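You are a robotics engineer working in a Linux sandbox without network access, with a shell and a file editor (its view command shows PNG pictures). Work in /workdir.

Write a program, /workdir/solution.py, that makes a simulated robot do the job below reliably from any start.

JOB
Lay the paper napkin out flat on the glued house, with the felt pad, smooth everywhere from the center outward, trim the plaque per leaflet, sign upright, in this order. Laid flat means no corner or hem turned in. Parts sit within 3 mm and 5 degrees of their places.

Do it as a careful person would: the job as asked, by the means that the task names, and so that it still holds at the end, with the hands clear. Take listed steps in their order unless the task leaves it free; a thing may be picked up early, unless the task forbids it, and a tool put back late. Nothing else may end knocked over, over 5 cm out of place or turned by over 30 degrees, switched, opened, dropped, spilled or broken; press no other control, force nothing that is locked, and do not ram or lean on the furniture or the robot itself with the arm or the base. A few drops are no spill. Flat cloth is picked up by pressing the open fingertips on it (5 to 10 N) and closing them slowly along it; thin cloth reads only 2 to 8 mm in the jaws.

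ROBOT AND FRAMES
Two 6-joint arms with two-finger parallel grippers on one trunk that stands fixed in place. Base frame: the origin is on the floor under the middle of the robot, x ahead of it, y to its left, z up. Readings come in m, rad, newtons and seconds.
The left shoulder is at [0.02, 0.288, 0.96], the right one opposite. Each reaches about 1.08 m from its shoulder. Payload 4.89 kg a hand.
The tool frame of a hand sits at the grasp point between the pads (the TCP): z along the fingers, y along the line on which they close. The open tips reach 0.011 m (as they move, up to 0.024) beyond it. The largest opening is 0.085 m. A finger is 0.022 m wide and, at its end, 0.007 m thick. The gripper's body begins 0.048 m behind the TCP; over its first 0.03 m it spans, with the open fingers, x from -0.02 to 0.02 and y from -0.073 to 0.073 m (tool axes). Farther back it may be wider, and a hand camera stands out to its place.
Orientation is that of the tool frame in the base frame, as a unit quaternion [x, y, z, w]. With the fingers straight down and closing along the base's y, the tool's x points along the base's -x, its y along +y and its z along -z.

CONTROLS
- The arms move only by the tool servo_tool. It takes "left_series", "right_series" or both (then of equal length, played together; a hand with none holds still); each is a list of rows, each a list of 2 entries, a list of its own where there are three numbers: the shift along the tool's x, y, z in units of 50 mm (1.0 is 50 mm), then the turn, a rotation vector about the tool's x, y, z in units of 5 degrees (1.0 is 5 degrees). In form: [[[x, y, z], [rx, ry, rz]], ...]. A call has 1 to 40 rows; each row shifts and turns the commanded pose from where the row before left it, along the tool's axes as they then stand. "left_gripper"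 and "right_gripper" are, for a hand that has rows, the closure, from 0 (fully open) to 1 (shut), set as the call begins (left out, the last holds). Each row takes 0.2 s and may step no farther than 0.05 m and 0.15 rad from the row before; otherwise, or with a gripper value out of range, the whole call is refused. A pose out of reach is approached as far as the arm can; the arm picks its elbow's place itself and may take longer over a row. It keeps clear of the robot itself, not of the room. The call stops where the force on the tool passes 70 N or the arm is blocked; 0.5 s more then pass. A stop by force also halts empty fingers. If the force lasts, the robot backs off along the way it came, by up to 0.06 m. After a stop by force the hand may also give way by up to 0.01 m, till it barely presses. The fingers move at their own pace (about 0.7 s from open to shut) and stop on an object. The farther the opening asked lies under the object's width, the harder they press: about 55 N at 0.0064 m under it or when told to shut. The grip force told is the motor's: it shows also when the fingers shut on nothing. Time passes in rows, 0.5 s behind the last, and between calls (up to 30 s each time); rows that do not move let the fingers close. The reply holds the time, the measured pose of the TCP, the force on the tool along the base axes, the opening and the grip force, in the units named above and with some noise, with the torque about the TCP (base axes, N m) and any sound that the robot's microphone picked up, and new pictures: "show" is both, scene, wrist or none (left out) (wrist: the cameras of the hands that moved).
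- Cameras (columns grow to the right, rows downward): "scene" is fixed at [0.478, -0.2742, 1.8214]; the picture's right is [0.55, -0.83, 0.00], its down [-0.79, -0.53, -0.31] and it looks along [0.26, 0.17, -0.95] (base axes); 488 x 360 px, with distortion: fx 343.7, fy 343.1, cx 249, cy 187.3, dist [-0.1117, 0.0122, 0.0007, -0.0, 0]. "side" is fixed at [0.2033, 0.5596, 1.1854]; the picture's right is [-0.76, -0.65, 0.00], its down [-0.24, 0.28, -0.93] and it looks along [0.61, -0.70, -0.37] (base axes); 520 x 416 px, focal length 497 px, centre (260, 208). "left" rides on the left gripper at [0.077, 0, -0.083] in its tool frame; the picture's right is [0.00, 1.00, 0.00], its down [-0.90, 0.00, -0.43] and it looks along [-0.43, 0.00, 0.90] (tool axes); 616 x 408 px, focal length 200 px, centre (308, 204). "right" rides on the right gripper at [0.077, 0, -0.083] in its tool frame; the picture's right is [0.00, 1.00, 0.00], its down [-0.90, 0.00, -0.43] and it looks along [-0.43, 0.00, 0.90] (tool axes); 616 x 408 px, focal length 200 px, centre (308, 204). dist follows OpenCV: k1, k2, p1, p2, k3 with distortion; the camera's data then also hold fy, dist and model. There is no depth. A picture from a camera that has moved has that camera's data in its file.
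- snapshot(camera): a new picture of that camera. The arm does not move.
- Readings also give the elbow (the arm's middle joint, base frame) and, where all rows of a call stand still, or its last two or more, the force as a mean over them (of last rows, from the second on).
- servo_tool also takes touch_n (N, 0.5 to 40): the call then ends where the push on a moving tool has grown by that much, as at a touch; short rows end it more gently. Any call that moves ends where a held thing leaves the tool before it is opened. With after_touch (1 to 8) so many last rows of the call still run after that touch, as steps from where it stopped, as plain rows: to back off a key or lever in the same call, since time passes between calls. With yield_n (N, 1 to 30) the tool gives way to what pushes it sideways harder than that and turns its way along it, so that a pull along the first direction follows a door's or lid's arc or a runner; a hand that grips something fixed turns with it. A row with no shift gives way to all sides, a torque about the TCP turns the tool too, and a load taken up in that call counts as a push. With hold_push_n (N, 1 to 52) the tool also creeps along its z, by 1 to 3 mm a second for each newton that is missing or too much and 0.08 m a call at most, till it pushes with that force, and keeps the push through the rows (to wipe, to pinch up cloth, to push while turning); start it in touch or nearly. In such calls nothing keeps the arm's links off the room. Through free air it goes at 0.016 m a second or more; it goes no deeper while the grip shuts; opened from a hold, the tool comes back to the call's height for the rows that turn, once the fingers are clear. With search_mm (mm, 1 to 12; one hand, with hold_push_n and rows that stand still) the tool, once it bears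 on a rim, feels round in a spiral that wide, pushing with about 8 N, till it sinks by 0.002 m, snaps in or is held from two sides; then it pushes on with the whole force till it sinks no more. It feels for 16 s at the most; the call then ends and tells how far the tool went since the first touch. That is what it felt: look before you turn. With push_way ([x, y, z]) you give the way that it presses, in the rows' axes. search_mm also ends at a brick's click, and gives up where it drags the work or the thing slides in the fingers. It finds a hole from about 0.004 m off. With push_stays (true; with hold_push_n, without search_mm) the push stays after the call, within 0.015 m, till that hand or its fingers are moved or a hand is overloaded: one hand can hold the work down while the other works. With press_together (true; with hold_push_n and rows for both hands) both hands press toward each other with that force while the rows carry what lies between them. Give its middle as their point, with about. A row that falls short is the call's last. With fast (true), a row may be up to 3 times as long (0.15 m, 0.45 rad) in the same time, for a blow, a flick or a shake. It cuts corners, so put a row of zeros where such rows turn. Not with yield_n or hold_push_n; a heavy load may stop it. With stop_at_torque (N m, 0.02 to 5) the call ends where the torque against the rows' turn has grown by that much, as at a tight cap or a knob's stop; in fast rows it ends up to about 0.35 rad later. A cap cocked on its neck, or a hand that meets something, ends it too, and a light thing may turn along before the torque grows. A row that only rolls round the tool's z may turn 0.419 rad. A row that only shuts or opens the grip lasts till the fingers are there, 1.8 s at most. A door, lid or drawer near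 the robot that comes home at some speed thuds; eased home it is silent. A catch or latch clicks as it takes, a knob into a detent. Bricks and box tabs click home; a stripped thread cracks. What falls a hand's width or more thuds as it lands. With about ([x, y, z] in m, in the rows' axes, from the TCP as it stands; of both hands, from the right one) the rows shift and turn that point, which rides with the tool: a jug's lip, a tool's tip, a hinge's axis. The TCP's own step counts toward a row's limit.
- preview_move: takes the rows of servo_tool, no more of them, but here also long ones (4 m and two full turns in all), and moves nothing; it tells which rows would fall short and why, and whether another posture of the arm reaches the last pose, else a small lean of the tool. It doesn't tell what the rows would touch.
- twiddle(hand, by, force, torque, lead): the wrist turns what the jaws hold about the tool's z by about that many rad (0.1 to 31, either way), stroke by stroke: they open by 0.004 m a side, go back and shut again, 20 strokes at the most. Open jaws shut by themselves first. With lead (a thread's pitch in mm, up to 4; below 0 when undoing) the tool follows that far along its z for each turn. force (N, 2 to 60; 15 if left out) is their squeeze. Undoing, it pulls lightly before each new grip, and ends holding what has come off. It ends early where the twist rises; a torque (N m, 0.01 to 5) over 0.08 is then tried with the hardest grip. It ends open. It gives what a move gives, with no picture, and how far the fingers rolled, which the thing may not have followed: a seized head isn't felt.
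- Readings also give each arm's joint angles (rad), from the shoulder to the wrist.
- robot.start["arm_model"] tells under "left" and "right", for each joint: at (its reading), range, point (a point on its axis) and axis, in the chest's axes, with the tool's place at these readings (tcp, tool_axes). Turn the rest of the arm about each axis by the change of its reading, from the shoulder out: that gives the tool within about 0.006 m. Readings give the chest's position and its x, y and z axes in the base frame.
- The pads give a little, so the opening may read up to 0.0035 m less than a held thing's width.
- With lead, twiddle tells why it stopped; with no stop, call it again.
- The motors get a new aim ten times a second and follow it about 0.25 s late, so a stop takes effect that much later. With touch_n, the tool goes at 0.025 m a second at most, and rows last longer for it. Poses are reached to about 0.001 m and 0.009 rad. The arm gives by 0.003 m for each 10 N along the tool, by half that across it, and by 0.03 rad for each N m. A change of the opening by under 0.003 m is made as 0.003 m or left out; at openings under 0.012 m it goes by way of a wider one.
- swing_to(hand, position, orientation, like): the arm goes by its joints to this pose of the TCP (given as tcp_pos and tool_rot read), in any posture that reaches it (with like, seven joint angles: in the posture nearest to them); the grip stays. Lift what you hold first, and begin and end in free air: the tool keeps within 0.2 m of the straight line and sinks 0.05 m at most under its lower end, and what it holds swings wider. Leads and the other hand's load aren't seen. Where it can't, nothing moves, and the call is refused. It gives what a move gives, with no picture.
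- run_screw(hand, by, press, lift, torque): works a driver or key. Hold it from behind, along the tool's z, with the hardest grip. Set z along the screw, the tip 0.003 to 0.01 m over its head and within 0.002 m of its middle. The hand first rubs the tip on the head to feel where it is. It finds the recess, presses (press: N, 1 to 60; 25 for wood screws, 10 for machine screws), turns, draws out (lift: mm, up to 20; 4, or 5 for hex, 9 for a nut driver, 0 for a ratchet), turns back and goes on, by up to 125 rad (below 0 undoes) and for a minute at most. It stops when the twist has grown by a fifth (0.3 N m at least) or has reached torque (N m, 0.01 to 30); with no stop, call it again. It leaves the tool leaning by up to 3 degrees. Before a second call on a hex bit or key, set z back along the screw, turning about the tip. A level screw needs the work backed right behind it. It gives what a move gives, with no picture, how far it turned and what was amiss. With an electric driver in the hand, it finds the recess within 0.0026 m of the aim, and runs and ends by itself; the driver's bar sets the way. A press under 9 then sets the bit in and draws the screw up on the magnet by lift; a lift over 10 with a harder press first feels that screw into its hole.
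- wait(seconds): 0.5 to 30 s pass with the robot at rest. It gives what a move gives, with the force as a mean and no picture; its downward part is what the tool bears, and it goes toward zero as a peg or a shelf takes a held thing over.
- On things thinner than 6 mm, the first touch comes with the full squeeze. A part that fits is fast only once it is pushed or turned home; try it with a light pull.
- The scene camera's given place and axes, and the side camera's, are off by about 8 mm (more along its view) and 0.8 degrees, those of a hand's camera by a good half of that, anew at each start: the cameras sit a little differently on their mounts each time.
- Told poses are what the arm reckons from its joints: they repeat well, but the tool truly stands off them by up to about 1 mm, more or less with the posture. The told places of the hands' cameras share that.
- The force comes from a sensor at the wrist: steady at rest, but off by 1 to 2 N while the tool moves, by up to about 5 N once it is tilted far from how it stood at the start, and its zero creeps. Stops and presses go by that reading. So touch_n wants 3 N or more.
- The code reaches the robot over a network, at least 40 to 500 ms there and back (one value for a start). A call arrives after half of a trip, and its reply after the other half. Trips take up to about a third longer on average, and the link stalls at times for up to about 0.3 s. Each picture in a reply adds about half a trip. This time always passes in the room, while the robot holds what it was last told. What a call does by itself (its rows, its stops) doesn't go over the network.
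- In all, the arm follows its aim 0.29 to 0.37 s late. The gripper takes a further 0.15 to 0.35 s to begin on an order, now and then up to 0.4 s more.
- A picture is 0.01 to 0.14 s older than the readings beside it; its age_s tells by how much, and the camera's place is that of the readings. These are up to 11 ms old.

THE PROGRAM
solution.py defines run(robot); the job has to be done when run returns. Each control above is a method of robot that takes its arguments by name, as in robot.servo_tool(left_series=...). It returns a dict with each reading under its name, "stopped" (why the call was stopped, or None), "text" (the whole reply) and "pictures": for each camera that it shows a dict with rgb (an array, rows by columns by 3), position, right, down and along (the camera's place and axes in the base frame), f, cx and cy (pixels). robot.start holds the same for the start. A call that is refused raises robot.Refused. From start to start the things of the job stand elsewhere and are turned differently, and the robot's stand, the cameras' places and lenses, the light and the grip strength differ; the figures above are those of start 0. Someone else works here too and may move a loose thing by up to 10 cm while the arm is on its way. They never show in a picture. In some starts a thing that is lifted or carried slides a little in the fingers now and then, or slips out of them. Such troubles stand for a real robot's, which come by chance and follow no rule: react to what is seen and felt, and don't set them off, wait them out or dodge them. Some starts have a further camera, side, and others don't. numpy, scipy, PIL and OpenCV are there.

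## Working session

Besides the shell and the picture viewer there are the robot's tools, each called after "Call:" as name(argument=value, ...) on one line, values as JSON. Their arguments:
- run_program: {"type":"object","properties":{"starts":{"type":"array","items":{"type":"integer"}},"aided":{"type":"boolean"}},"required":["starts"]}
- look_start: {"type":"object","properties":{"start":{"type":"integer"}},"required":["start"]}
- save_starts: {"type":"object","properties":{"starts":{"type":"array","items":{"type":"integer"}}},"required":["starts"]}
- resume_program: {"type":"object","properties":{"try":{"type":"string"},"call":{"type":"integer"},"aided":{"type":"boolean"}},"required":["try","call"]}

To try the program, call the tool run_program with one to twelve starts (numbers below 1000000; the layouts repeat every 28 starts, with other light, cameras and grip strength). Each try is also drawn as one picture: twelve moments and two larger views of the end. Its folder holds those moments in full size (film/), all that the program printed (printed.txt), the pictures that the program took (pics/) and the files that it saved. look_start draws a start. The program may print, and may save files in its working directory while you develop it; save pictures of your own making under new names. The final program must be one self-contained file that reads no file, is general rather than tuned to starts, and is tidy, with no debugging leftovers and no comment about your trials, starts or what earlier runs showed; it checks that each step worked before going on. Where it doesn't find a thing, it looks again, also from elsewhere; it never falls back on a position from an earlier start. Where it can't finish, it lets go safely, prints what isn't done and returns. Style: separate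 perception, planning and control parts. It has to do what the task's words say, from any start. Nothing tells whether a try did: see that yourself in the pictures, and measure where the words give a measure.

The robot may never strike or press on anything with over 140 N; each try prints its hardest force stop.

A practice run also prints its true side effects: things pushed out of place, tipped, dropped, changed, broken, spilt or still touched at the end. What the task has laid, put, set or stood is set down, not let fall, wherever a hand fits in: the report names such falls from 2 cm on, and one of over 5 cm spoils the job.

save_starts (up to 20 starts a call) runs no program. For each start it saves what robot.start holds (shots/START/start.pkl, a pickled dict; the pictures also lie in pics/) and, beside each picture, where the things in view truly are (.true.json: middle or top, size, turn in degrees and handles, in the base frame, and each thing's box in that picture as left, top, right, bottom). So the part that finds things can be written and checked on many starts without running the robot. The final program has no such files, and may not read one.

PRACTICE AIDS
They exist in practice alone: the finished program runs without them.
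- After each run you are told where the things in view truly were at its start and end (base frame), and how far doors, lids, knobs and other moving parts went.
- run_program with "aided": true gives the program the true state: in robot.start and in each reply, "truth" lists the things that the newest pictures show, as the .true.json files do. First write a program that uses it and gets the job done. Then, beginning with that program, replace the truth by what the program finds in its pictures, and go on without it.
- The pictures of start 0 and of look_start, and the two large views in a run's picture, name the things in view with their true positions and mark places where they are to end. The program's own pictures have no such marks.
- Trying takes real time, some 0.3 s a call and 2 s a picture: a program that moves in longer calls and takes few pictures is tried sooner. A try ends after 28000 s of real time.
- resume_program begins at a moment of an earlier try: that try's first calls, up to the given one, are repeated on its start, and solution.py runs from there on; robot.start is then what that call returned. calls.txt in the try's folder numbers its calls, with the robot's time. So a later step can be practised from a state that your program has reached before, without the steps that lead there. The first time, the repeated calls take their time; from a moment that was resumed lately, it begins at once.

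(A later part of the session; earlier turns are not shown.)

```bash
cd /workdir; cat src/c_see.py
```

```text
# ======================================================================================
# Perception
# ======================================================================================

@dataclass(eq=False)
class Eye:
    """What is learnt about one hand's camera: how it truly sits, and the tint it gives the table."""
    mount: np.ndarray
    error: np.ndarray = field(default_factory=lambda: np.eye(4))
    wood: np.ndarray = None


@dataclass(frozen=True)
class Area:
    """A rectangle in a plane, cut into square cells; rows run along y."""
    low: tuple
    high: tuple
    cell: float

    @classmethod
    def around(cls, centre, reach, cell):
        return cls(tuple(centre[:2] - reach), tuple(centre[:2] + reach), cell)

    @property
    def points(self):
        x, y = (np.arange(low, high + 1e-9, self.cell) for low, high in zip(self.low, self.high))
        return np.stack(np.meshgrid(x, y), axis=-1)

    def index(self, points):
        return (np.asarray(points)[..., :2] - self.low) / self.cell


WORKTOP = Area((0.54, -0.72), (1.10, 0.56), 2 * MM)


def ramp(value, zero, one):
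    return np.clip((value - zero) / (one - zero), 0, 1)


def likeness_of(colour, warm, yellow, light):
    """How much a tint (log red/green, log green/blue, log green, over the table's) is a colour."""
    grey = ramp(yellow, -0.14, -0.28) * ramp(warm, -0.50, -0.36)
    recipes = {
        "red": lambda: ramp(warm, 0.18, 0.48),
        "green": lambda: ramp(warm, -0.22, -0.44) * ramp(yellow, -0.30, -0.20),
        "teal": lambda: ramp(warm, -0.22, -0.46) * ramp(yellow, -0.08, -0.20) * ramp(yellow, -0.6, -0.45),
        "gold": lambda: ramp(yellow, 0.10, 0.34),
        "blue": lambda: ramp(yellow, -0.22, -0.44) * ramp(warm, 0.1, -0.1) * ramp(warm - yellow, -0.1, 0.1),
        "dark": lambda: np.maximum(grey * ramp(light, -0.25, -0.55), ramp(light, -1.15, -1.55))
        * ramp(abs(warm + 0.16), 0.34, 0.22),
        "cream": lambda: ramp(yellow, -0.12, -0.24) * ramp(warm, -0.42, -0.30) * ramp(light, -0.8, -0.45),
        "white": lambda: grey * ramp(warm, 0.02, -0.08) * ramp(light, -0.8, -0.45),
        "checked": lambda: grey * ramp(warm, 0.1, 0.0) * ramp(yellow, -0.6, -0.48),
        "board": lambda: ramp(yellow + warm + 0.3 * light, -0.02, -0.32),
        "table": lambda: ramp(abs(yellow - 0.02), 0.20, 0.12) * ramp(abs(warm), 0.13, 0.08)
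        * ramp(light - cv2.medianBlur(np.uint8(50 * light + 150), 31) / 50 + 3, -0.45, -0.30),
    }
    return recipes[colour]().astype(np.float32)


def camera_pose(picture):
    axes = np.column_stack([picture["right"], picture["down"], picture["along"]])
    return pose_of(picture["position"], Rotation.from_matrix(axes).as_matrix())


def sample(image, pixels):
    """The image's values at pixel coordinates, given as an array of rows of them."""
    return cv2.remap(image, (pixels - 0.5).astype(np.float32), None, cv2.INTER_LINEAR)


def fill(image, corners, value=1):
    cv2.fillPoly(image, [np.round(np.clip(corners, -4e3, 4e3) * 16).astype(np.int32)], value, shift=4)


class View:
    """One picture of a hand's camera."""

    def __init__(self, picture, eye, opening):
        self.eye, self.opening = eye, opening
        self.rgb = picture["rgb"].astype(np.float32)
        self.told = camera_pose(picture)
        self.focal, self.centre = picture["f"], np.array([picture["cx"], picture["cy"]])
        logs = np.log(cv2.GaussianBlur(self.rgb, (0, 0), 0.7) + 8)
        self.tint = np.dstack([logs[..., 0] - logs[..., 1], logs[..., 1] - logs[..., 2], logs[..., 1]])
        self._likeness = {}

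    @property
    def pose(self):
        return self.told @ self.eye.error

    @property
    def tool(self):
        return self.told @ inverse(self.eye.mount)

    def project(self, points):
        seen = transform(inverse(self.pose), points)
        return seen[..., :2] / np.maximum(seen[..., 2:], 1e-3) * self.focal + self.centre

    def clear(self, margin=3, blockers=()):
        """Where the picture isn't hidden by the hand or by any (shape, pose) of the blockers."""
        hand = np.zeros(self.rgb.shape[:2], np.uint8)
        hand[[0, -1]] = hand[:, [0, -1]] = 1
        for shape, pose in blockers:
            hand |= silhouette(shape, pose, self)
        for box in hand_boxes(self.opening)[:-2]:
            corners = box_corners(box)
            corners[:, 2] = np.maximum(corners[:, 2], -0.1)
            pixels = self.project(transform(self.tool, corners)).astype(np.float32)
            fill(hand, cv2.convexHull(pixels)[:, 0] - 0.5)
        return 1 - cv2.dilate(hand, np.ones((2 * margin + 1,) * 2, np.uint8))

    def likeness(self, colour):
        if colour not in self._likeness:
            warm, yellow = np.moveaxis(self.tint[..., :2] - self.eye.wood, 2, 0)
            wood = (abs(warm) < 0.1) & (abs(yellow) < 0.15)
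            light = self.tint[..., 2] - np.percentile(self.tint[wood, 2] if wood.any() else 5.0, 80)
            self._likeness[colour] = likeness_of(colour, warm, yellow, light)
        return self._likeness[colour]

    def pixels_of(self, area, plane):
        """Where the cells of an area in the xy plane of a pose lie in the picture."""
        points = area.points
        return self.project(transform(plane, np.dstack([points, np.zeros(points.shape[:2])])))


def table_tint(views):
    """The commonest tint on the worktop, which is that of the table's wood."""
    area = replace(WORKTOP, cell=5 * MM)
    tints = []
    for view in views:
        pixels = view.pixels_of(area, upright(z=TABLE))
        tints.append(sample(view.tint, pixels)[sample(view.clear(12), pixels) > 0][:, :2])
    tints = np.vstack(tints)
    tints = tints[tints.sum(1) > np.percentile(tints.sum(1), 40)]
    middle = np.median(tints, axis=0)
    return np.median(tints[np.linalg.norm(tints - middle, axis=1) < 0.1], axis=0)


def draw_prism(image, pixels):
    """Fills the picture of a prism, given by its bottom corners and then its top corners."""
    bottom, top = np.split(pixels, 2)
    for face in (bottom, top, *np.stack([bottom, top, np.roll(top, 1, 0), np.roll(bottom, 1, 0)], 1)):
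        fill(image, face)


def silhouette(shape, pose, view):
    mask = np.zeros(view.rgb.shape[:2], np.uint8)
    draw_prism(mask, view.project(transform(pose, shape.corners)) - 0.5)
    return mask


def contour(shape, pose, view, clear):
    """Points on the visible rim of a shape, with their pixels and the outward normals there."""
    eye = transform(inverse(pose), view.pose[:3, 3])
    here, ahead = shape.outline, np.roll(shape.outline, -1, axis=0)
    outward = unit(ahead - here) @ [[0, -1], [1, 0]]
    facing = ((eye[:2] - here) * outward).sum(1) > 0
    edges = []
    for a, b, normal, faces, last in zip(here, ahead, outward, facing, np.roll(facing, 1)):
        if faces != (eye[2] > shape.height):
            edges.append(([*a, shape.height], [*b, shape.height], [*-normal, -1]))
        if faces != (eye[2] < shape.base):
            edges.append(([*a, shape.base], [*b, shape.base], [*-normal, 1]))
        if faces != last:
            edges.append(([*a, shape.base], [*a, shape.height], [*unit(b - a), 0]))
    points, along, inward = [], [], []
    for a, b, inside in np.array(edges):
        length = np.linalg.norm(b - a)
        count = int(length * view.focal / np.linalg.norm((a + b) / 2 - eye) / 2.5) + 1
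        points.append(a + (np.arange(count)[:, None] + 0.5) / count * (b - a))
        along.append(np.tile((b - a) / length, (count, 1)))
        inward.append(np.tile(inside, (count, 1)))
    points, along, inward = (np.vstack(part) for part in (points, along, inward))
    pixels, ahead, within = (view.project(transform(pose, points + 0.1 * MM * step))
                             for step in (0, along, inward))
    normals = unit(ahead - pixels + 1e-9) @ [[0, -1], [1, 0]]
    normals *= -np.sign(((within - pixels) * normals).sum(1, keepdims=True))
    beside = np.stack([pixels, pixels + 2.5 * normals], axis=1)
    shown = sample(clear, beside).all(1) & (sample(silhouette(shape, pose, view), beside)[:, 1] == 0)
    return points[shown], pixels[shown], normals[shown]


def find_edges(view, colour, pixels, normals, search):
    """How far along each normal the colour ends, and how plainly. A short search is a fine one."""
    step, side = 0.25, 10
    offsets = np.arange(-search - side * step, search + side * step + 0.01, step)
    line = pixels[:, None] + offsets[:, None] * normals[:, None]
    like = sample(view.likeness(colour), line)
    contrast = ndimage.correlate1d(like, np.r_[np.ones(side), 0, -np.ones(side)] / side, axis=1)
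    if search > 2:
        plain = contrast * (1 - 0.4 * abs(offsets) / search)
    else:
        tones = sample(view.rgb, line)
        across = unit(tones[:, 4:side + 2].mean(1) - tones[:, -side - 2:-4].mean(1) + 1e-6)
        plain = -ndimage.gaussian_filter1d((tones * across[:, None]).sum(2), 2.0, axis=1, order=1)
    best = plain[:, side:-side].argmax(1) + side
    before, peak, after = (plain[np.arange(len(best)), best + k] for k in (-1, 0, 1))
    between = np.clip(0.5 * (before - after) / np.minimum(before - 2 * peak + after, -1e-6), -1, 1)
    return offsets[best] + step * between, ramp(contrast[np.arange(len(best)), best], 0.1, 0.4)


@dataclass
class Fit:
    pose: np.ndarray
    support: float  # the share of the visible rim that lies on an edge of the right colour
    length: float   # the visible rim, in points


FOUND = 0.4  # the least support of a fit that is believed

# How far a thing may well be from where it is thought to be: three shifts, three turns in radians.
ON_TABLE = np.array([20 * MM, 20 * MM, 0, 0, 0, 0.5])
LEVEL = np.array([3 * MM, 3 * MM, 0.2 * MM, 0.002, 0.002, 0.05])
SLID = np.array([6 * MM, 1 * MM, 6 * MM, 0.01, 0.2, 0.04])


def fit_pose(bodies, pose, views, spread=ON_TABLE, searches=(8, 4, 2, 2), axes=np.eye(3),
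             calibrate=False, blockers=()):
    """Moves a rigid group of (shape, place in the group) till its rims lie on the pictures' edges.

    `spread` is how far it may well be off, in shifts along and turns (radians) about `axes`.
    With `calibrate`, the views are of one camera, and the way it sits is corrected too.
    `blockers` are (shape, pose) of things in front of the group.
    """
    spread = np.r_[spread, np.repeat([8 * MM, 0.015], 3) * calibrate, 0.4]
    total = np.zeros(13)
    for search in searches:
        matches, rim = [], 0
        for view in views:
            clear = view.clear(3, blockers)
            for shape, place in bodies:
                points, pixels, normals = contour(shape, pose @ place, view, clear)
                if len(points):
                    offsets, weights = find_edges(view, shape.colour, pixels, normals, search)
                    edges = pixels + offsets[:, None] * normals
                    matches.append((view, transform(place, points), edges, normals, weights))
                    rim += len(points)
        if rim < 8:
            return Fit(pose, 0.0, rim)
        weights = np.concatenate([match[-1] for match in matches])
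        for _ in range(4):
            misses, slopes = (np.concatenate(part) for part in
                              zip(*(edge_misses(pose, axes, *match[:-1]) for match in matches)))
            misses -= total[12]
            trust = weights / (1 + (misses / (0.3 * search)) ** 2)
            slopes = slopes * spread
            normal = slopes.T @ (slopes * trust[:, None]) + np.eye(13)
            pull = slopes.T @ (trust * misses) + total / np.maximum(spread, 1e-12)
            step = -np.linalg.solve(normal, pull) * spread
            total += step
            pose = pose_of(pose[:3, 3] + axes @ step[:3], turned(axes @ step[3:6]) @ pose[:3, :3])
            if calibrate:
                views[0].eye.error = nudged(views[0].eye.error, step[6:12])
    return Fit(pose, np.mean(weights * ramp(abs(misses), 1.3, 0.7)), rim)


def edge_misses(pose, axes, view, points, edges, normals):
    """By how many pixels the points miss their edges, and how that changes with the unknowns."""
    arms = points @ pose[:3, :3].T
    seen = transform(inverse(view.pose), arms + pose[:3, 3])
    flat = seen[:, :2] / seen[:, 2:]
    misses = ((flat * view.focal + view.centre - edges) * normals).sum(1)
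    in_camera = np.column_stack([normals, -(normals * flat).sum(1)]) * view.focal / seen[:, 2:]
    in_base = in_camera @ view.pose[:3, :3].T
    return misses, np.column_stack([in_base @ axes, np.cross(arms, in_base) @ axes, -in_camera,
                                    -np.cross(seen, in_camera), -np.ones(len(seen))])


def colour_map(colour, views, area, z):
    """The likeness to a colour on a level plane, from the views that look down on it best."""
    total = weight = 1e-9
    for view in views:
        pixels = view.pixels_of(area, upright(z=z))
        aside = np.linalg.norm(area.points - view.pose[:2, 3], axis=2) / (view.pose[2, 3] - z)
        share = sample(view.clear(), pixels) / (1 + aside ** 2) ** 5
        total, weight = total + share * sample(view.likeness(colour), pixels), weight + share
    return (total / weight * (weight > 1e-8)).astype(np.float32)


def covered(shape, pose, area, margin):
    """The cells of an area that lie under a thing or within a margin of it."""
    mask = np.zeros(area.points.shape[:2], np.uint8)
    draw_prism(mask, area.index(transform(pose, shape.corners)))
    return cv2.distanceTransform(1 - mask, cv2.DIST_L2, 3) * area.cell <= margin


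def stencil(shape, pose, cell):
    """Weights that answer to a shape's footprint and to its lack just round it."""
    corners = transform(pose, shape.corners)[:, :2] / cell
    half = int(abs(corners).max()) + 7
    inside = np.zeros((2 * half + 1,) * 2, np.uint8)
    draw_prism(inside, corners + half)
    gap = cv2.distanceTransform(1 - inside, cv2.DIST_L2, 3) * cell
    border = (gap > 2 * MM) & (gap < 10 * MM)
    return (inside / inside.sum() - border / border.sum()).astype(np.float32)


def sightings(shape, views, area, floor=TABLE, rest=np.eye(4), count=3, avoid=()):
    """The likeliest poses of a shape that lies in a given way on a floor, the best first.

    `avoid` holds the (shape, pose) of other things, which it is not to be mistaken for.
    """
    heights = transform(rest, shape.corners)[:, 2]
    evidence = colour_map(shape.colour, views, area, floor + (heights.min() + heights.max()) / 2)
    yaws = np.arange(0, 360 / (shape.symmetry if tilt_of(rest) < 1 else 1), 8.0)
    answers = np.array([cv2.filter2D(evidence, -1, stencil(shape, upright(yaw=yaw) @ rest, area.cell),
                                     borderType=cv2.BORDER_CONSTANT) for yaw in yaws])
    best, points, found = answers.max(0), area.points, []
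    for other, pose in avoid:
        best[covered(other, pose, area, 3 * MM)] = 0
    for _ in range(count):
        row, column = np.unravel_index(best.argmax(), best.shape)
        if best[row, column] < 0.25:
            break
        window = np.s_[max(row - 8, 0):row + 9, max(column - 8, 0):column + 9]
        by_yaw = answers[(slice(None), *window)].reshape(len(yaws), -1)
        peaks = by_yaw.max(1)
        peaks[peaks < ndimage.maximum_filter1d(peaks, 5, mode="wrap")] = 0
        starts = [upright(*points[window].reshape(-1, 2)[by_yaw[k].argmax()], floor, yaws[k])
                  for k in np.argsort(-peaks)[:4] if peaks[k] > 0.7 * peaks.max()]
        near = nearest_views(views, starts[0])
        fits = [fit_pose([(shape, rest)], start, near) for start in starts]
        fit = max(fits, key=lambda fit: fit.support)
        fit = Fit(fit.pose @ rest, fit.support * ramp(peaks.max(), -0.6, 1), fit.length)
        if all(distance(fit.pose, other.pose) > 15 * MM for other in found):
            found.append(fit)
        best[covered(shape, starts[0] @ rest, area, 10 * MM)] = 0
    return sorted(found, key=lambda fit: -fit.support)


def find_things(views, plaque):
    """The likeliest pose of each loose thing that shows in the views, as (shape, pose)."""
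    found = []
    for shape in dict.fromkeys(LOOSE):
        count = LOOSE.count(shape)
        fits = sightings(shape, views, WORKTOP, count=count + 2, avoid=[(BOARD, plaque), *found])
        found += [(shape, fit.pose) for fit in fits[:count]]
    return found


def find_again(shape, views, area, solids):
    """The best sighting of a thing on the table, else on the board or the house, or None.

    `solids` are the (shape, pose) of the board, the house and then all the other things.
    """
    for floor in (None, 0, 1):
        if floor is None:
            fits = sightings(shape, views, area, count=2, avoid=solids)
        else:
            under, pose = solids[floor]
            fits = sightings(shape, views, Area.around(pose[:3, 3], under.radius, area.cell),
                             TABLE + under.height, count=2, avoid=solids[floor + 1:])
            fits = [fit for fit in fits
                    if outline_distance(under.outline, (inverse(pose) @ fit.pose)[None, :2, 3]) < 0]
        note("again", shape.name, floor, [("%.2f" % fit.support, truth_error(shape, fit.pose)) for fit in fits])
        if fits and fits[0].support > FOUND:
            return fits[0].pose
    return None


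def find_plaque(assembly, guess, view, blockers):
    """The plaque with all that is on it, where it was or else a hand's width or so from there."""
    def fit_from(shift):
        return fit_pose(assembly, shifted(guess, (*shift, 0)), [view], searches=(14, 8, 4, 2, 2),
                        blockers=blockers)
    fit = fit_from((0, 0))
    if fit.support > FOUND:
        return fit
    return max(map(fit_from, Area.around(np.zeros(2), 0.1, 0.025).points.reshape(-1, 2)),
               key=lambda fit: fit.support)


def fit_held(shape, guess, view, alike):
    """The pose of a thing in the fingers. It is taken to sit level unless it has plainly slid.

    `alike` are the (shape, pose) of things behind it that have its colour.
    """
    fit_from = partial(fit_pose, [(shape, np.eye(4))], views=[view], blockers=alike)
    level = fit_from(guess, spread=LEVEL, searches=(12, 6, 3, 2, 2), axes=guess[:3, :3])
    starts = [shifted(guess, (along * view.tool[:3, 0] - down * UP) * MM)
              for along in (-6, 0, 6) for down in (0, 4, 8)]
    slid = max((fit_from(start, spread=SLID, searches=(8, 4, 2, 2), axes=view.tool[:3, :3])
                for start in starts), key=lambda fit: fit.support)
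    note("held", shape.name, "%.2f %.2f" % (level.support, slid.support), brief(inverse(guess) @ level.pose), brief(inverse(guess) @ slid.pose))
    if distance(level.pose, guess) > 3 * MM and level.support < 0.6:
        level = Fit(guess, 0.0, 0)
    has_slid = shape is not PAD and slid.support > max(level.support + 0.05, 0.7) and (
        slid.support > level.support + 0.12 or angle_between(slid.pose, guess) > 4)
    fit = slid if has_slid else level
    return replace(fit, pose=read_marking(DISC, fit.pose, view)) if shape is DISC else fit


def nearest_views(views, pose, count=2):
    def remoteness(view):
        shown = sample(view.clear(10), view.project(pose[None, None, :3, 3]))[0, 0]
        return distance(view.pose, pose) + (not shown)
    return sorted(views, key=remoteness)[:count]


def top_face(shape, pose, view, area):
    """The green channel of a part's top, laid out in the part's own axes."""
    return sample(view.rgb[..., 1], view.pixels_of(area, pose @ upright(z=shape.height)))


def read_marking(shape, pose, view):
    """The pose turned so that the lettering or the snowflake stands upright in it."""
    if shape is SIGN:
        area = Area((-40 * MM, -10 * MM), (40 * MM, 10 * MM), 0.5 * MM)
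        letters = np.zeros(area.points.shape[:2], np.float32)
        cv2.polylines(letters, [np.int32(area.index(stroke)) for stroke in LETTERS], False, 1, 3)
        letters = cv2.GaussianBlur(letters, (0, 0), 2)
        face = top_face(shape, pose, view, area)
        ink = cv2.GaussianBlur(face, (0, 0), 10) - face
        return pose @ upright(yaw=180 * ((ink * letters).sum() < (ink[::-1, ::-1] * letters).sum()))
    if shape is DISC:
        area = Area.around(np.zeros(2), 17 * MM, 0.5 * MM)
        spots = area.points @ [1, 1j]
        ring = (abs(spots) > 12 * MM) & (abs(spots) < 16.5 * MM)
        light = top_face(shape, pose, view, area)[ring]
        arms = ((light - light.mean()) * unit_powers(spots[ring] / 1j, 6)).sum()
        return pose @ upright(yaw=np.degrees(np.angle(arms)) / 6)
    return pose


def unit_powers(numbers, power):
    return (numbers / abs(numbers)) ** power


class Print:
    """The napkin's pattern as it showed on the table, by which it is found again on the house."""
    AREA = Area((-54 * MM, -84 * MM), (54 * MM, 84 * MM), 1 * MM)
    SEARCH = Area((-76 * MM, -106 * MM), (76 * MM, 106 * MM), 1 * MM)

    def __init__(self, view, pose):
        self.pattern = self.tones(view, pose, self.AREA)
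        points = self.AREA.points
        self.depth = -outline_distance(GABLE, points.reshape(-1, 2)).reshape(points.shape[:2])

    @staticmethod
    def tones(view, pose, area):
        face = sample(view.rgb[..., 1], view.pixels_of(area, pose @ upright(z=NAPKIN.height)))
        return cv2.GaussianBlur(np.log(face + 30), (0, 0), 1.5)

    def match(self, view, guess):
        scores = cv2.matchTemplate(self.tones(view, guess, self.SEARCH), self.pattern, cv2.TM_CCOEFF_NORMED,
                                   mask=np.float32(self.depth > 2 * MM))
        scores = cv2.resize(np.nan_to_num(scores, posinf=0), None, fx=3, fy=3, interpolation=cv2.INTER_CUBIC)
        row, column = np.array(np.unravel_index(scores.argmax(), scores.shape)) - len(scores) // 2
        return Fit(guess @ upright(column * MM / 3, row * MM / 3), float(scores.max()), 0)

    def find(self, view, guess):
        """Where the napkin lies near a pose; the support tells how well its pattern shows."""
        for yaws in (np.arange(-24, 25, 3), np.arange(-2, 2.1, 0.25)):
            fit = max((self.match(view, guess @ upright(yaw=yaw)) for yaw in yaws), key=lambda fit: fit.support)
            guess = fit.pose
        return fit

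    def flaw(self, view, pose):
        """How much the worst patch of the napkin differs from its pattern; a fold gives about 1."""
        inside = self.depth > 5 * MM
        seen, known = ((tones - tones[inside].mean()) / tones[inside].std()
                       for tones in (self.tones(view, pose, self.AREA), self.pattern))
        span = np.ones((9, 9), np.uint8)
        beyond = np.maximum(seen - cv2.dilate(known, span), cv2.erode(known, span) - seen)
        return ndimage.uniform_filter(np.maximum(beyond, 0) * inside, 9).max() / np.ptp(known[inside])


def survey_clutter(views, known, plaque):
    """Points on top of whatever stands about besides the known things, and points of bare table.

    What hides the table from most views stands on it: if slim it is taken to be tall, if broad to
    be low, and behind the plaque it is the leaflet, which leans back. A cabinet adjoins the table's
    near right corner.
    """
    area = Area((0.48, -0.85), (1.20, 0.65), 5 * MM)
    levels = np.array([0, 10, 20]) * MM
    shown, bare = np.zeros((2, len(levels), *area.points.shape[:2]))
    for view in views:
        clear = view.clear(6, known)
        wood = cv2.erode(view.likeness("table"), np.ones((3, 3), np.uint8)) * clear
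        for level, z in enumerate(levels):
            pixels = view.pixels_of(area, upright(z=TABLE + z))
            shown[level] += sample(clear, pixels) > 0
            bare[level] += sample(wood, pixels) > 0.5
    x, y = np.moveaxis(area.points, 2, 0)
    front = x[0, first_rise(bare[0], shown[0], abs(y) < 0.45, axis=0)]
    end = y[first_rise(bare[0], shown[0], (x > front) & (x < 1.0), axis=1), 0]
    top = (x > front + 0.012) & (y > end + 0.012)
    hidden = (shown > 4 * bare) & top
    solid = hidden.all(0) & ndimage.binary_opening(hidden[0], np.ones((2, 2)))
    for shape, pose in known:
        solid &= ~covered(shape, pose, area, 22 * MM)
    broad = ndimage.binary_dilation(ndimage.binary_opening(solid, np.ones((7, 7))), iterations=4)
    heights = ndimage.binary_dilation(solid, iterations=2) * np.where(broad, 35 * MM, 70 * MM)
    behind = (x > plaque[0, 3] + 0.13) & (abs(y - plaque[1, 3]) < 0.36)
    leaflet = np.logical_or.accumulate(ndimage.binary_opening(solid & behind, np.ones((5, 3))), 1)
    heights[behind] = 1.5 * area.cell * np.cumsum(leaflet, axis=1)[behind]
    heights[(x < front + 0.03) & (y < end - 0.01)] = 0.175
    standing = (heights > 0) & (heights < 0.25)
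    inland = (x > front + 0.06) & (y > end + 0.06) & (heights == 0)
    return at_height(area.points[standing], TABLE + heights[standing]), area.points[inland]


def first_rise(bare, shown, within, axis):
    """The first column or row of a map at which the table's top begins."""
    share = (bare * within).sum(axis) / np.maximum((shown * within).sum(axis), 40)
    return np.argmax(ndimage.minimum_filter1d(share, 3) > 0.7 * np.percentile(share, 85)) - 1
```

```bash
cd /workdir; cat src/d_kin.py src/e_plan.py
```

```text
# ======================================================================================
# Planning
# ======================================================================================

class Kinematics:
    """One arm in closed form: a waist, two long links in a plane, and a three-joint wrist."""

    def __init__(self, model, chest):
        points = np.array(model["point"]) + chest
        axes = np.array(model["axis"])
        tool = pose_of(np.array(model["tcp"]) + chest, np.array(model["tool_axes"]).T)
        self.shoulder = np.array([*points[0, :2], points[1, 2]])
        self.links = [np.linalg.norm(np.cross(points[j] - points[i], axes[1]))
                      for i, j in ((1, 3), (3, 4))]
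        self.sideways = (points[6] - self.shoulder) @ axes[1]
        self.wrist_link = abs((points[6] - points[5]) @ axes[5])
        self.tool_length = (tool[:3, 3] - points[5]) @ tool[:3, 2]
        self.roll_limit = np.degrees(model["range"][6][1])

    def _wrist(self, position, pointing):
        """The wrist's centre, the axis of the long links' joints, and the axis between them."""
        centre = position - self.tool_length * pointing
        x, y = centre[:2] - self.shoulder[:2]
        waist = np.arctan2(y, x) - np.arcsin(np.clip(self.sideways / np.hypot(x, y), -1, 1))
        hinge = np.array([-np.sin(waist), np.cos(waist), 0.0])
        return centre, hinge, unit(np.cross(pointing, hinge))

    def joints(self, pose):
        """The centres of the three wrist joints, from the tool inward."""
        centre, hinge, ahead = self._wrist(pose[:3, 3], pose[:3, 2])
        middle = centre - self.wrist_link * ahead
        return np.array([centre, middle, middle - self.sideways * hinge])

    def spare_reach(self, pose):
        return sum(self.links) - np.linalg.norm(self.joints(pose)[2] - self.shoulder)

    def roll(self, pose):
        """The last joint's angle from the middle of its range."""
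        ahead = self._wrist(pose[:3, 3], pose[:3, 2])[2]
        return np.degrees(np.arctan2(ahead @ pose[:3, 1], -ahead @ pose[:3, 0]))

    def reaches(self, pose, spare=12 * MM):
        return self.spare_reach(pose) > spare and abs(self.roll(pose)) < self.roll_limit - 5

    def between(self, start, end, share):
        """A pose on the straight way from start to end that keeps the last joint in its range."""
        position = start[:3, 3] + share * (end[:3, 3] - start[:3, 3])
        pointing = unit(start[:3, 2] + share * (end[:3, 2] - start[:3, 2]))
        roll = self.roll(start) + share * (self.roll(end) - self.roll(start))
        ahead = self._wrist(position, pointing)[2]
        x = -turned(np.radians(roll) * pointing) @ ahead
        return pose_of(position, np.column_stack([x, np.cross(pointing, x), pointing]))


@dataclass(eq=False)
class Thing:
    """A loose thing, where it was last seen, and where it was first picked up."""
    shape: Shape
    pose: np.ndarray
    origin: np.ndarray = None


@dataclass
class Bench:
    """What is known to be on the table."""
    plaque: dict          # its pose, as each hand has measured it
    loose: list
    clutter: np.ndarray   # points on top of other things
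    inland: np.ndarray    # points of the table well away from its edges and from those things
    fitted: list = field(default_factory=list)
    drawn: np.ndarray = field(default_factory=lambda: np.zeros(2))  # how far the plaque has gone

    @property
    def assembly(self):
        """The plaque and what has been put on it, as (shape, place on the plaque)."""
        return [(BOARD, np.eye(4)), (HOUSE, np.eye(4)), *self.fitted]

    def move_plaque(self, side, pose):
        """Takes over a hand's new measurement of the plaque for both hands."""
        self.drawn = self.drawn + (pose - self.plaque[side])[:2, 3]
        motion = pose @ inverse(self.plaque[side])
        self.plaque = {hand: motion @ old for hand, old in self.plaque.items()}

    def things(self, shape):
        return [thing for thing in self.loose if thing.shape is shape]

    def solids(self, side="left", but=None):
        """The plaque's pieces and then the loose things, as (shape, pose)."""
        return ([(shape, self.plaque[side] @ place) for shape, place in self.assembly]
                + [(thing.shape, thing.pose) for thing in self.loose if thing is not but])

    def tops(self, side="left", but=None):
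        return np.vstack([transform(pose, shape.top) for shape, pose in self.solids(side, but)])

    def floor_at(self, point):
        """The height of the table, the board or the house, whichever is uppermost at a point."""
        spot = transform(inverse(self.plaque["left"]), [point])[:, :2]
        return TABLE + max(shape.height * (outline_distance(shape.outline, spot)[0] < 0)
                           for shape in (BOARD, HOUSE))


LEANS = (0, -8, 8, -16, 16, -24, 24, -32, -40)
HOVER = 40 * MM
MAX_DRAW = 43 * MM  # the plaque is moved no farther than this
SPREAD = 68 * MM  # of the fingers that hold the napkin down
GATHER = 19 * MM  # the width of napkin that a pinch gathers
TWIST = 4         # by which the napkin turns as it is gathered
HANG = 160 * MM   # the height at which it hangs free
DRAG = polygon((-114, 120), (-114, 105), (-29, 18), (-4, 8))  # the pinch's way: along, above
PARKED = {"left": pose_of((0.48, 0.50, 1.10), hand_down(0)),
          "right": pose_of((0.48, -0.44, 1.10), hand_down(0))}


def gaps(boxes, pose, points, within=30 * MM):
    """How far the points that are near lie outside boxes given in the axes of a pose."""
    local = transform(inverse(pose), points)
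    low, high = boxes[:, 0].min(0) - within, boxes[:, 1].max(0) + within
    local = local[((local > low) & (local < high)).all(1)]
    outside = np.maximum(boxes[:, None, 0] - local, local - boxes[:, None, 1])
    apart = np.linalg.norm(np.maximum(outside, 0), axis=2) + np.minimum(outside.max(2), 0)
    return np.append(apart.min(0), within)


def on_fingertips(spot, yaw, lean, opening):
    """The pose of a hand whose fingertips stand on a spot, on their lower edge if it leans."""
    axes = hand_down(yaw, lean)
    return pose_of(spot - axes @ [11 * MM * np.sign(lean), 0, tip_reach(opening)], axes)


def camera_at(position, yaw, lean):
    """The pose of a hand that puts its camera in a position."""
    axes = hand_down(yaw, lean)
    return pose_of(np.array(position) - axes @ CAMERA, axes)


def viewpoint(arm, target, height, yaw=0.0, lean=0.0):
    """A pose in an arm's reach, leaning about as asked, from which its camera looks on a point."""
    for change in sorted(range(-40, 45, 5), key=abs):
        ahead = turned(np.radians(yaw) * UP)[:, 0] * np.tan(np.radians(lean + change + 8))
        pose = camera_at(target + height * (UP - ahead), yaw, lean + change)
        if arm.reaches(pose):
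            return pose
    return None


@dataclass(eq=False)
class Grasp:
    """A hand's hold on a thing."""
    side: str
    thing: Thing
    grip: Grip
    tool: np.ndarray   # the tool's pose in the thing's axes
    width: float       # of the fingers as they hold it
    opening: float     # and as they come and go
    cost: float = 0.0
    light: bool = False  # an upright hand holds the pad loosely and bears on its rim, so it lies flat


@dataclass
class Aim:
    """Somewhere to bring a thing."""
    pose: np.ndarray
    hands: tuple = HANDS
    cost: float = 0.0
    light: bool = False  # whether only a light grasp will do


def aims_at(shape, pose, **options):
    return [Aim(pose @ turn, **options) for turn in shape.turns]


def grasps_of(thing, side):
    """The ways in which a hand may hold a thing. Upright ones, and those that see well, cost least."""
    shape = thing.shape
    flips = (0, 180) if shape.symmetry % 2 else (0,)
    for grip, flip, lean, turn in itertools.product(GRIPS[shape], flips, LEANS, shape.turns):
        width = grip.width * MM
        tool = on_fingertips(grip.tips * MM * UP, grip.yaw + flip, lean, width)
        middle = transform(tool, (tip_reach(width) - 8 * MM) * UP)
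        tool = turn @ shifted(tool, (np.array([grip.x, grip.y, 0]) * MM - middle) * (1 - UP))
        cost = grip.cost + (lean / 20) ** 2 + (lean > 0) * lean / 25 + abs(lean) / 40
        for play, extra in ((20 * MM, 0.0), (11 * MM, 0.5)):
            yield Grasp(side, thing, grip, tool, width, min(width + play, 84 * MM), cost + extra,
                        light=shape is PAD and lean == 0)


class Planner:
    """Chooses grasps, stopovers and routes that are in reach and keep the hands clear."""

    def __init__(self, bench, kinematics):
        self.bench, self.kinematics = bench, kinematics

    def strain(self, grasp, pose, tops):
        """The cost of holding the thing in a pose and of coming straight down to it."""
        arm, boxes, tool = self.kinematics[grasp.side], hand_boxes(grasp.opening), pose @ grasp.tool
        if not arm.reaches(raised(tool, HOVER), 1 * MM if grasp.light else 9 * MM):
            return np.inf
        if np.linalg.norm(tool[:2, 3] - PARKED[other_hand(grasp.side)][:2, 3]) < 0.22:
            return np.inf
        crowding = 0.0
        tops = tops[tops[:, 2] > pose[2, 3] + (grasp.grip.tips - 1.5) * MM]
        for height in (0, 12 * MM, 25 * MM):
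            known, other = (gaps(boxes, raised(tool, height), points)
                            for points in (tops, self.bench.clutter))
            if known.min() < 1.5 * MM:
                return np.inf
            crowding = max(crowding, (ramp(known, 8 * MM, 0) ** 2).sum() / 12
                           + (ramp(other, 12 * MM, 0) ** 2).sum() / 4)
        return crowding + np.interp(abs(arm.roll(tool)), [0, 150, 170], [0, 0.1, 1.1])

    def best_aim(self, grasp, aims, tops=None):
        """The cost and the aim that suit a grasp best."""
        tops = self.bench.tops(grasp.side, grasp.thing) if tops is None else tops
        options = [(aim.cost + self.strain(grasp, aim.pose, tops), aim) for aim in aims
                   if grasp.side in aim.hands and (grasp.light or not aim.light)]
        return min(options, key=lambda option: option[0], default=(np.inf, None))

    def transfer(self, thing, aims, limit=np.inf):
        """The cost of the cheapest way to an aim in one grasp, and that grasp if there is one."""
        best = (limit, None)
        for side in HANDS if aims else ():
            tops = self.bench.tops(side, thing)
            for grasp in sorted(grasps_of(thing, side), key=lambda grasp: grasp.cost):
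                if grasp.cost >= best[0]:
                    break
                cost = grasp.cost + self.strain(grasp, thing.pose, tops)
                if cost < best[0]:
                    cost += self.best_aim(grasp, aims, tops)[0]
                if cost < best[0]:
                    best = (cost, grasp)
        return best

    def free_spots(self, thing, count=3):
        """Roomy spots on the table that are near to both arms."""
        spots = self.bench.inland[::7]
        taken = cKDTree(np.vstack([self.bench.tops(but=thing), self.bench.clutter])[:, :2])
        room = taken.query(spots)[0] - thing.shape.radius
        remoteness = np.max([np.linalg.norm(spots - arm.shoulder[:2], axis=1)
                             for arm in self.kinematics.values()], axis=0)
        costs = (3 * ramp(room, 35 * MM, 0) + 9 * (room < 8 * MM)
                 + 10 * np.maximum(remoteness - 0.85, 0))
        for _ in range(count):
            spot = spots[costs.argmin()]
            yield spot
            costs[np.linalg.norm(spots - spot, axis=1) < 0.1] = np.inf

    def resting_places(self, thing):
        """Aims on free parts of the table, turned in every way."""
        return [Aim(upright(*spot, TABLE, yaw))
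                for spot in self.free_spots(thing) for yaw in range(0, 360, 45)]

    def stopovers(self, thing, aims):
        """Aims on the table from which the thing can be brought on to one of the given aims."""
        found, stood = [], thing.pose
        for place in self.resting_places(thing):
            thing.pose = place.pose
            cost, grasp = self.transfer(thing, aims, limit=12.0)
            if grasp:
                found.append(replace(place, cost=cost))
        thing.pose = stood
        return found

    def route(self, side, start, goal, opening, grasp=None):
        """Poses that lead up, across and down, no higher than is needed to keep clear."""
        arm = self.kinematics[side]
        points = np.vstack([self.bench.tops(side, grasp and grasp.thing), self.bench.clutter])
        bodies = [(hand_boxes(opening), np.eye(4))]
        if grasp:
            corners = grasp.thing.shape.corners
            load = np.array([[corners.min(0) * (1 - UP), corners.max(0) + 0.1 * UP]])
            bodies.append((load, inverse(grasp.tool)))
        count = int(distance(start, goal) / 0.012 + abs(arm.roll(goal) - arm.roll(start)) / 8) + 2
        best = (-np.inf, [goal])
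        for height in min(start[2, 3], goal[2, 3]) + np.arange(0, 0.2, 0.015):
            up, over = (raised(end, max(height - end[2, 3], 0)) for end in (start, goal))
            if min(arm.spare_reach(up), arm.spare_reach(over)) < -4 * MM:
                break
            gap = min(gaps(boxes, arm.between(up, over, share) @ place, points).min()
                      for share in np.linspace(0, 1, count) for boxes, place in bodies)
            if gap > best[0] + 1 * MM:
                best = (gap, [up, over, goal])
            if gap > 12 * MM:
                break
        return best[1]

    def way_in(self, shape, place):
        """A small shift on the plaque that keeps a part off its neighbours while it is lowered."""
        rims = np.vstack([transform(pose, other.top) for other, pose in self.bench.assembly[1:]])
        rims = transform(inverse(place), rims)[:, :2]
        rims = rims[outline_distance(shape.outline, rims) < 12 * MM]

        def room(shift):
            apart = outline_distance(shape.outline, rims - shift @ place[:2, :2])
            return np.append(apart, 7 * MM).min() - 0.2 * np.linalg.norm(shift)
        return upright(*max(Area.around(np.zeros(2), 4 * MM, 2 * MM).points.reshape(-1, 2), key=room))

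    def plaque_shift(self):
        """The least shift of the plaque that lets upright hands smooth all of the house, or None."""
        plan = Smoothing(self.bench, self.kinematics)
        shifts = Area((-0.06, -0.06), (0, 0.06), 2 * MM).points.reshape(-1, 2)
        lengths, spare = np.linalg.norm(shifts, axis=1), np.inf
        for side, arm in self.kinematics.items():
            for spot in (plan.CENTRE, *plan.rim(side)):
                out = (plan.pad_at(side, spot)[:3, 3] - arm.shoulder)[:2]
                nearer = np.linalg.norm(out) - np.linalg.norm(out + shifts, axis=1)
                spare = np.minimum(spare, plan.spare_reach(side, spot) + nearer)
        others = np.vstack([self.bench.clutter, *(transform(thing.pose, thing.shape.top)
                                                  for thing in self.bench.loose)])
        rim = transform(self.bench.plaque["left"], along_outline(BOARD.outline, 3 * MM) @ np.eye(2, 3))
        room = cKDTree(others[:, :2]).query(rim[:, :2] + shifts[:, None], distance_upper_bound=0.03)[0].min(1)
        stay = lengths.argmin()
        costs = lengths + 20 * np.maximum(6 * MM - spare, 0) + 0.4 * np.maximum(22 * MM - room, 0)
        barred = ((room < min(9 * MM, room[stay]))
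                  | (np.linalg.norm(shifts + self.bench.drawn, axis=1) > MAX_DRAW))
        best = np.where(barred, np.inf, costs).argmin()
        if spare[stay] > 1 * MM or barred[best] or spare[best] < spare[stay] + 3 * MM:
            return None
        return np.append(shifts[best], 0)

    def pull(self, shift):
        """A hand, and its pose where its shut fingers meet the far side of the house for a shift."""
        away, boxes = -unit(shift), hand_boxes(0)
        for lean, side in itertools.product(range(0, 44, 4), HANDS):
            plaque = self.bench.plaque[side]
            house = transform(plaque, HOUSE.top)
            pose = on_fingertips(plaque[:3, 3] + (BOARD_TOP + PEG_HEIGHT + 3 * MM) * UP,
                                 heading(away), lean, 0)
            while gaps(boxes, pose, house).min() < 0:
                pose = shifted(pose, away * MM)
            if self.kinematics[side].reaches(shifted(pose, 12 * MM * away + HOVER * UP), 4 * MM):
                return side, pose
        raise Trouble("the plaque is out of reach")

    def pinch(self, napkin):
        """The grasp for the napkin, and the poses of the hand that draw it onto the house."""
        tips, options = tip_reach(GATHER) * UP, []
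        for side, skew, lean in itertools.product(HANDS, (0, -8, 8, 180), range(-24, 25, 2)):
            tool = upright(0, PINCH.y * MM) @ pose_of(tips, hand_down(PINCH.yaw + skew))
            axes = hand_down(PINCH.yaw + skew - TWIST, lean)
            hand = pose_of(11 * MM * abs(axes[2, 0]) * UP - axes @ tips, axes)
            way = [self.bench.plaque[side] @ upright(2 * MM, (PINCH.y - 2) * MM + y, HOUSE_TOP + z) @ hand
                   for y, z in DRAG]
            arm = self.kinematics[side]
            if (arm.reaches(napkin.pose @ tool, 6 * MM) and arm.reaches(way[-1], 6 * MM)
                    and arm.reaches(way[0], -np.inf)):
                cost = abs(lean) + (side == "right") + 20 * bool(skew)
                options.append((Grasp(side, napkin, PINCH, tool, PINCH.width * MM, GATHER, cost), way))
        if not options:
            raise Trouble("the napkin or the house is out of reach")
        grasp, way = min(options, key=lambda option: option[0].cost)
        lifted = raised(napkin.pose @ grasp.tool, TABLE + HANG - napkin.pose[2, 3])
        return grasp, [self.within_reach(grasp.side, pose, tips) for pose in (lifted, *way)]

    def within_reach(self, side, pose, pivot):
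        """The pose, leaning away from the shoulder about a point of the tool as far as need be."""
        arm, pivot = self.kinematics[side], transform(pose, pivot)
        for lean in range(40):
            swing = leaning(pivot - arm.shoulder, lean)
            leant = pose_of(pivot - swing @ pivot, swing) @ pose
            if arm.spare_reach(leant) > 6 * MM:
                break
        return leant


class Smoothing:
    """Where the pad goes on the house. Each hand rubs the half on its side while the other holds."""
    CENTRE = np.array([0, -12]) * MM
    RIM = mirrored((43, -71), (43, 18), (0, 66))  # as far as the middle of the pad goes

    def __init__(self, bench, kinematics):
        self.bench, self.kinematics = bench, kinematics
        self.yaw = 90 * round(-yaw_of(bench.plaque["left"]) / 90)

    def toward(self, side):
        """The direction on the house that points to the side of a hand."""
        return upright(yaw=self.yaw)[:2, 1] * (1 if side == "left" else -1)

    def pad_at(self, side, spot):
        return self.bench.plaque[side] @ upright(*spot, HOUSE_TOP + NAPKIN.height, self.yaw)

    def spare_reach(self, side, spot):
        grip = GRIPS[PAD][0]
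        tool = on_fingertips(grip.tips * MM * UP, grip.yaw, 0, grip.width * MM)
        return self.kinematics[side].spare_reach(self.pad_at(side, spot) @ tool)

    def dabs(self, side):
        """A hand's spots in rings round the centre that pat the napkin down, the innermost first.

        The left hand goes first and takes all that it reaches.
        """
        ends = along_outline(self.RIM, 50 * MM) - self.CENTRE
        spots = self.CENTRE + sorted([0 * ends[0], *0.5 * ends, *0.92 * ends], key=np.linalg.norm)
        return [self.in_reach(side, spot) for spot in spots
                if (side == "left") == (self.spare_reach("left", spot) > min(1 * MM, self.spare_reach("right", spot)))]

    def rim(self, side):
        """A hand's share of the rim, the spots that lie straight away from the holder first."""
        outward, ends = self.toward(side), []
        for end in along_outline(self.RIM, 30 * MM):
            aside = (end - self.CENTRE) @ outward
            nearer = self.spare_reach(side, end) > self.spare_reach(other_hand(side), end)
            if aside > 10 * MM or (aside >= -10 * MM and nearer):
                ends.append(end + max(6 * MM - aside, 0) * outward)
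        return sorted(ends, key=lambda end: -unit(end - self.CENTRE) @ outward)

    def strokes(self, side):
        """The ends of a hand's strokes from the centre."""
        return [self.in_reach(side, end) for end in self.rim(side)]

    def in_reach(self, side, spot):
        """The spot, or the first on the way from it to the centre that a hand reaches."""
        way = np.linspace(spot, self.CENTRE, 60)
        return next((spot for spot in way if self.spare_reach(side, spot) > 1 * MM), self.CENTRE)

    def aims(self, side):
        return aims_at(PAD, self.pad_at(side, self.CENTRE), hands=(side,), light=True)

    def nudging(self, side):
        """The pose of an upright hand with its fingertips spread across the house at its centre."""
        poses = [self.bench.plaque[side] @ on_fingertips(np.append(self.CENTRE, HOUSE_TOP), yaw, 0, SPREAD)
                 for yaw in (90, -90)]
        return min(poses, key=lambda pose: abs(self.kinematics[side].roll(pose)))

    def holding(self, side):
        """The pose of a hand that lies low on its own side, its spread fingertips on the napkin."""
        outward = self.toward(side)
        spot = np.array([0, -20 * MM]) + outward * (43 * MM if abs(outward[0]) > 0.5 else 46 * MM)
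        return self.bench.plaque[side] @ on_fingertips(np.append(spot, HOUSE_TOP), heading(outward),
                                                       -62, SPREAD)
```

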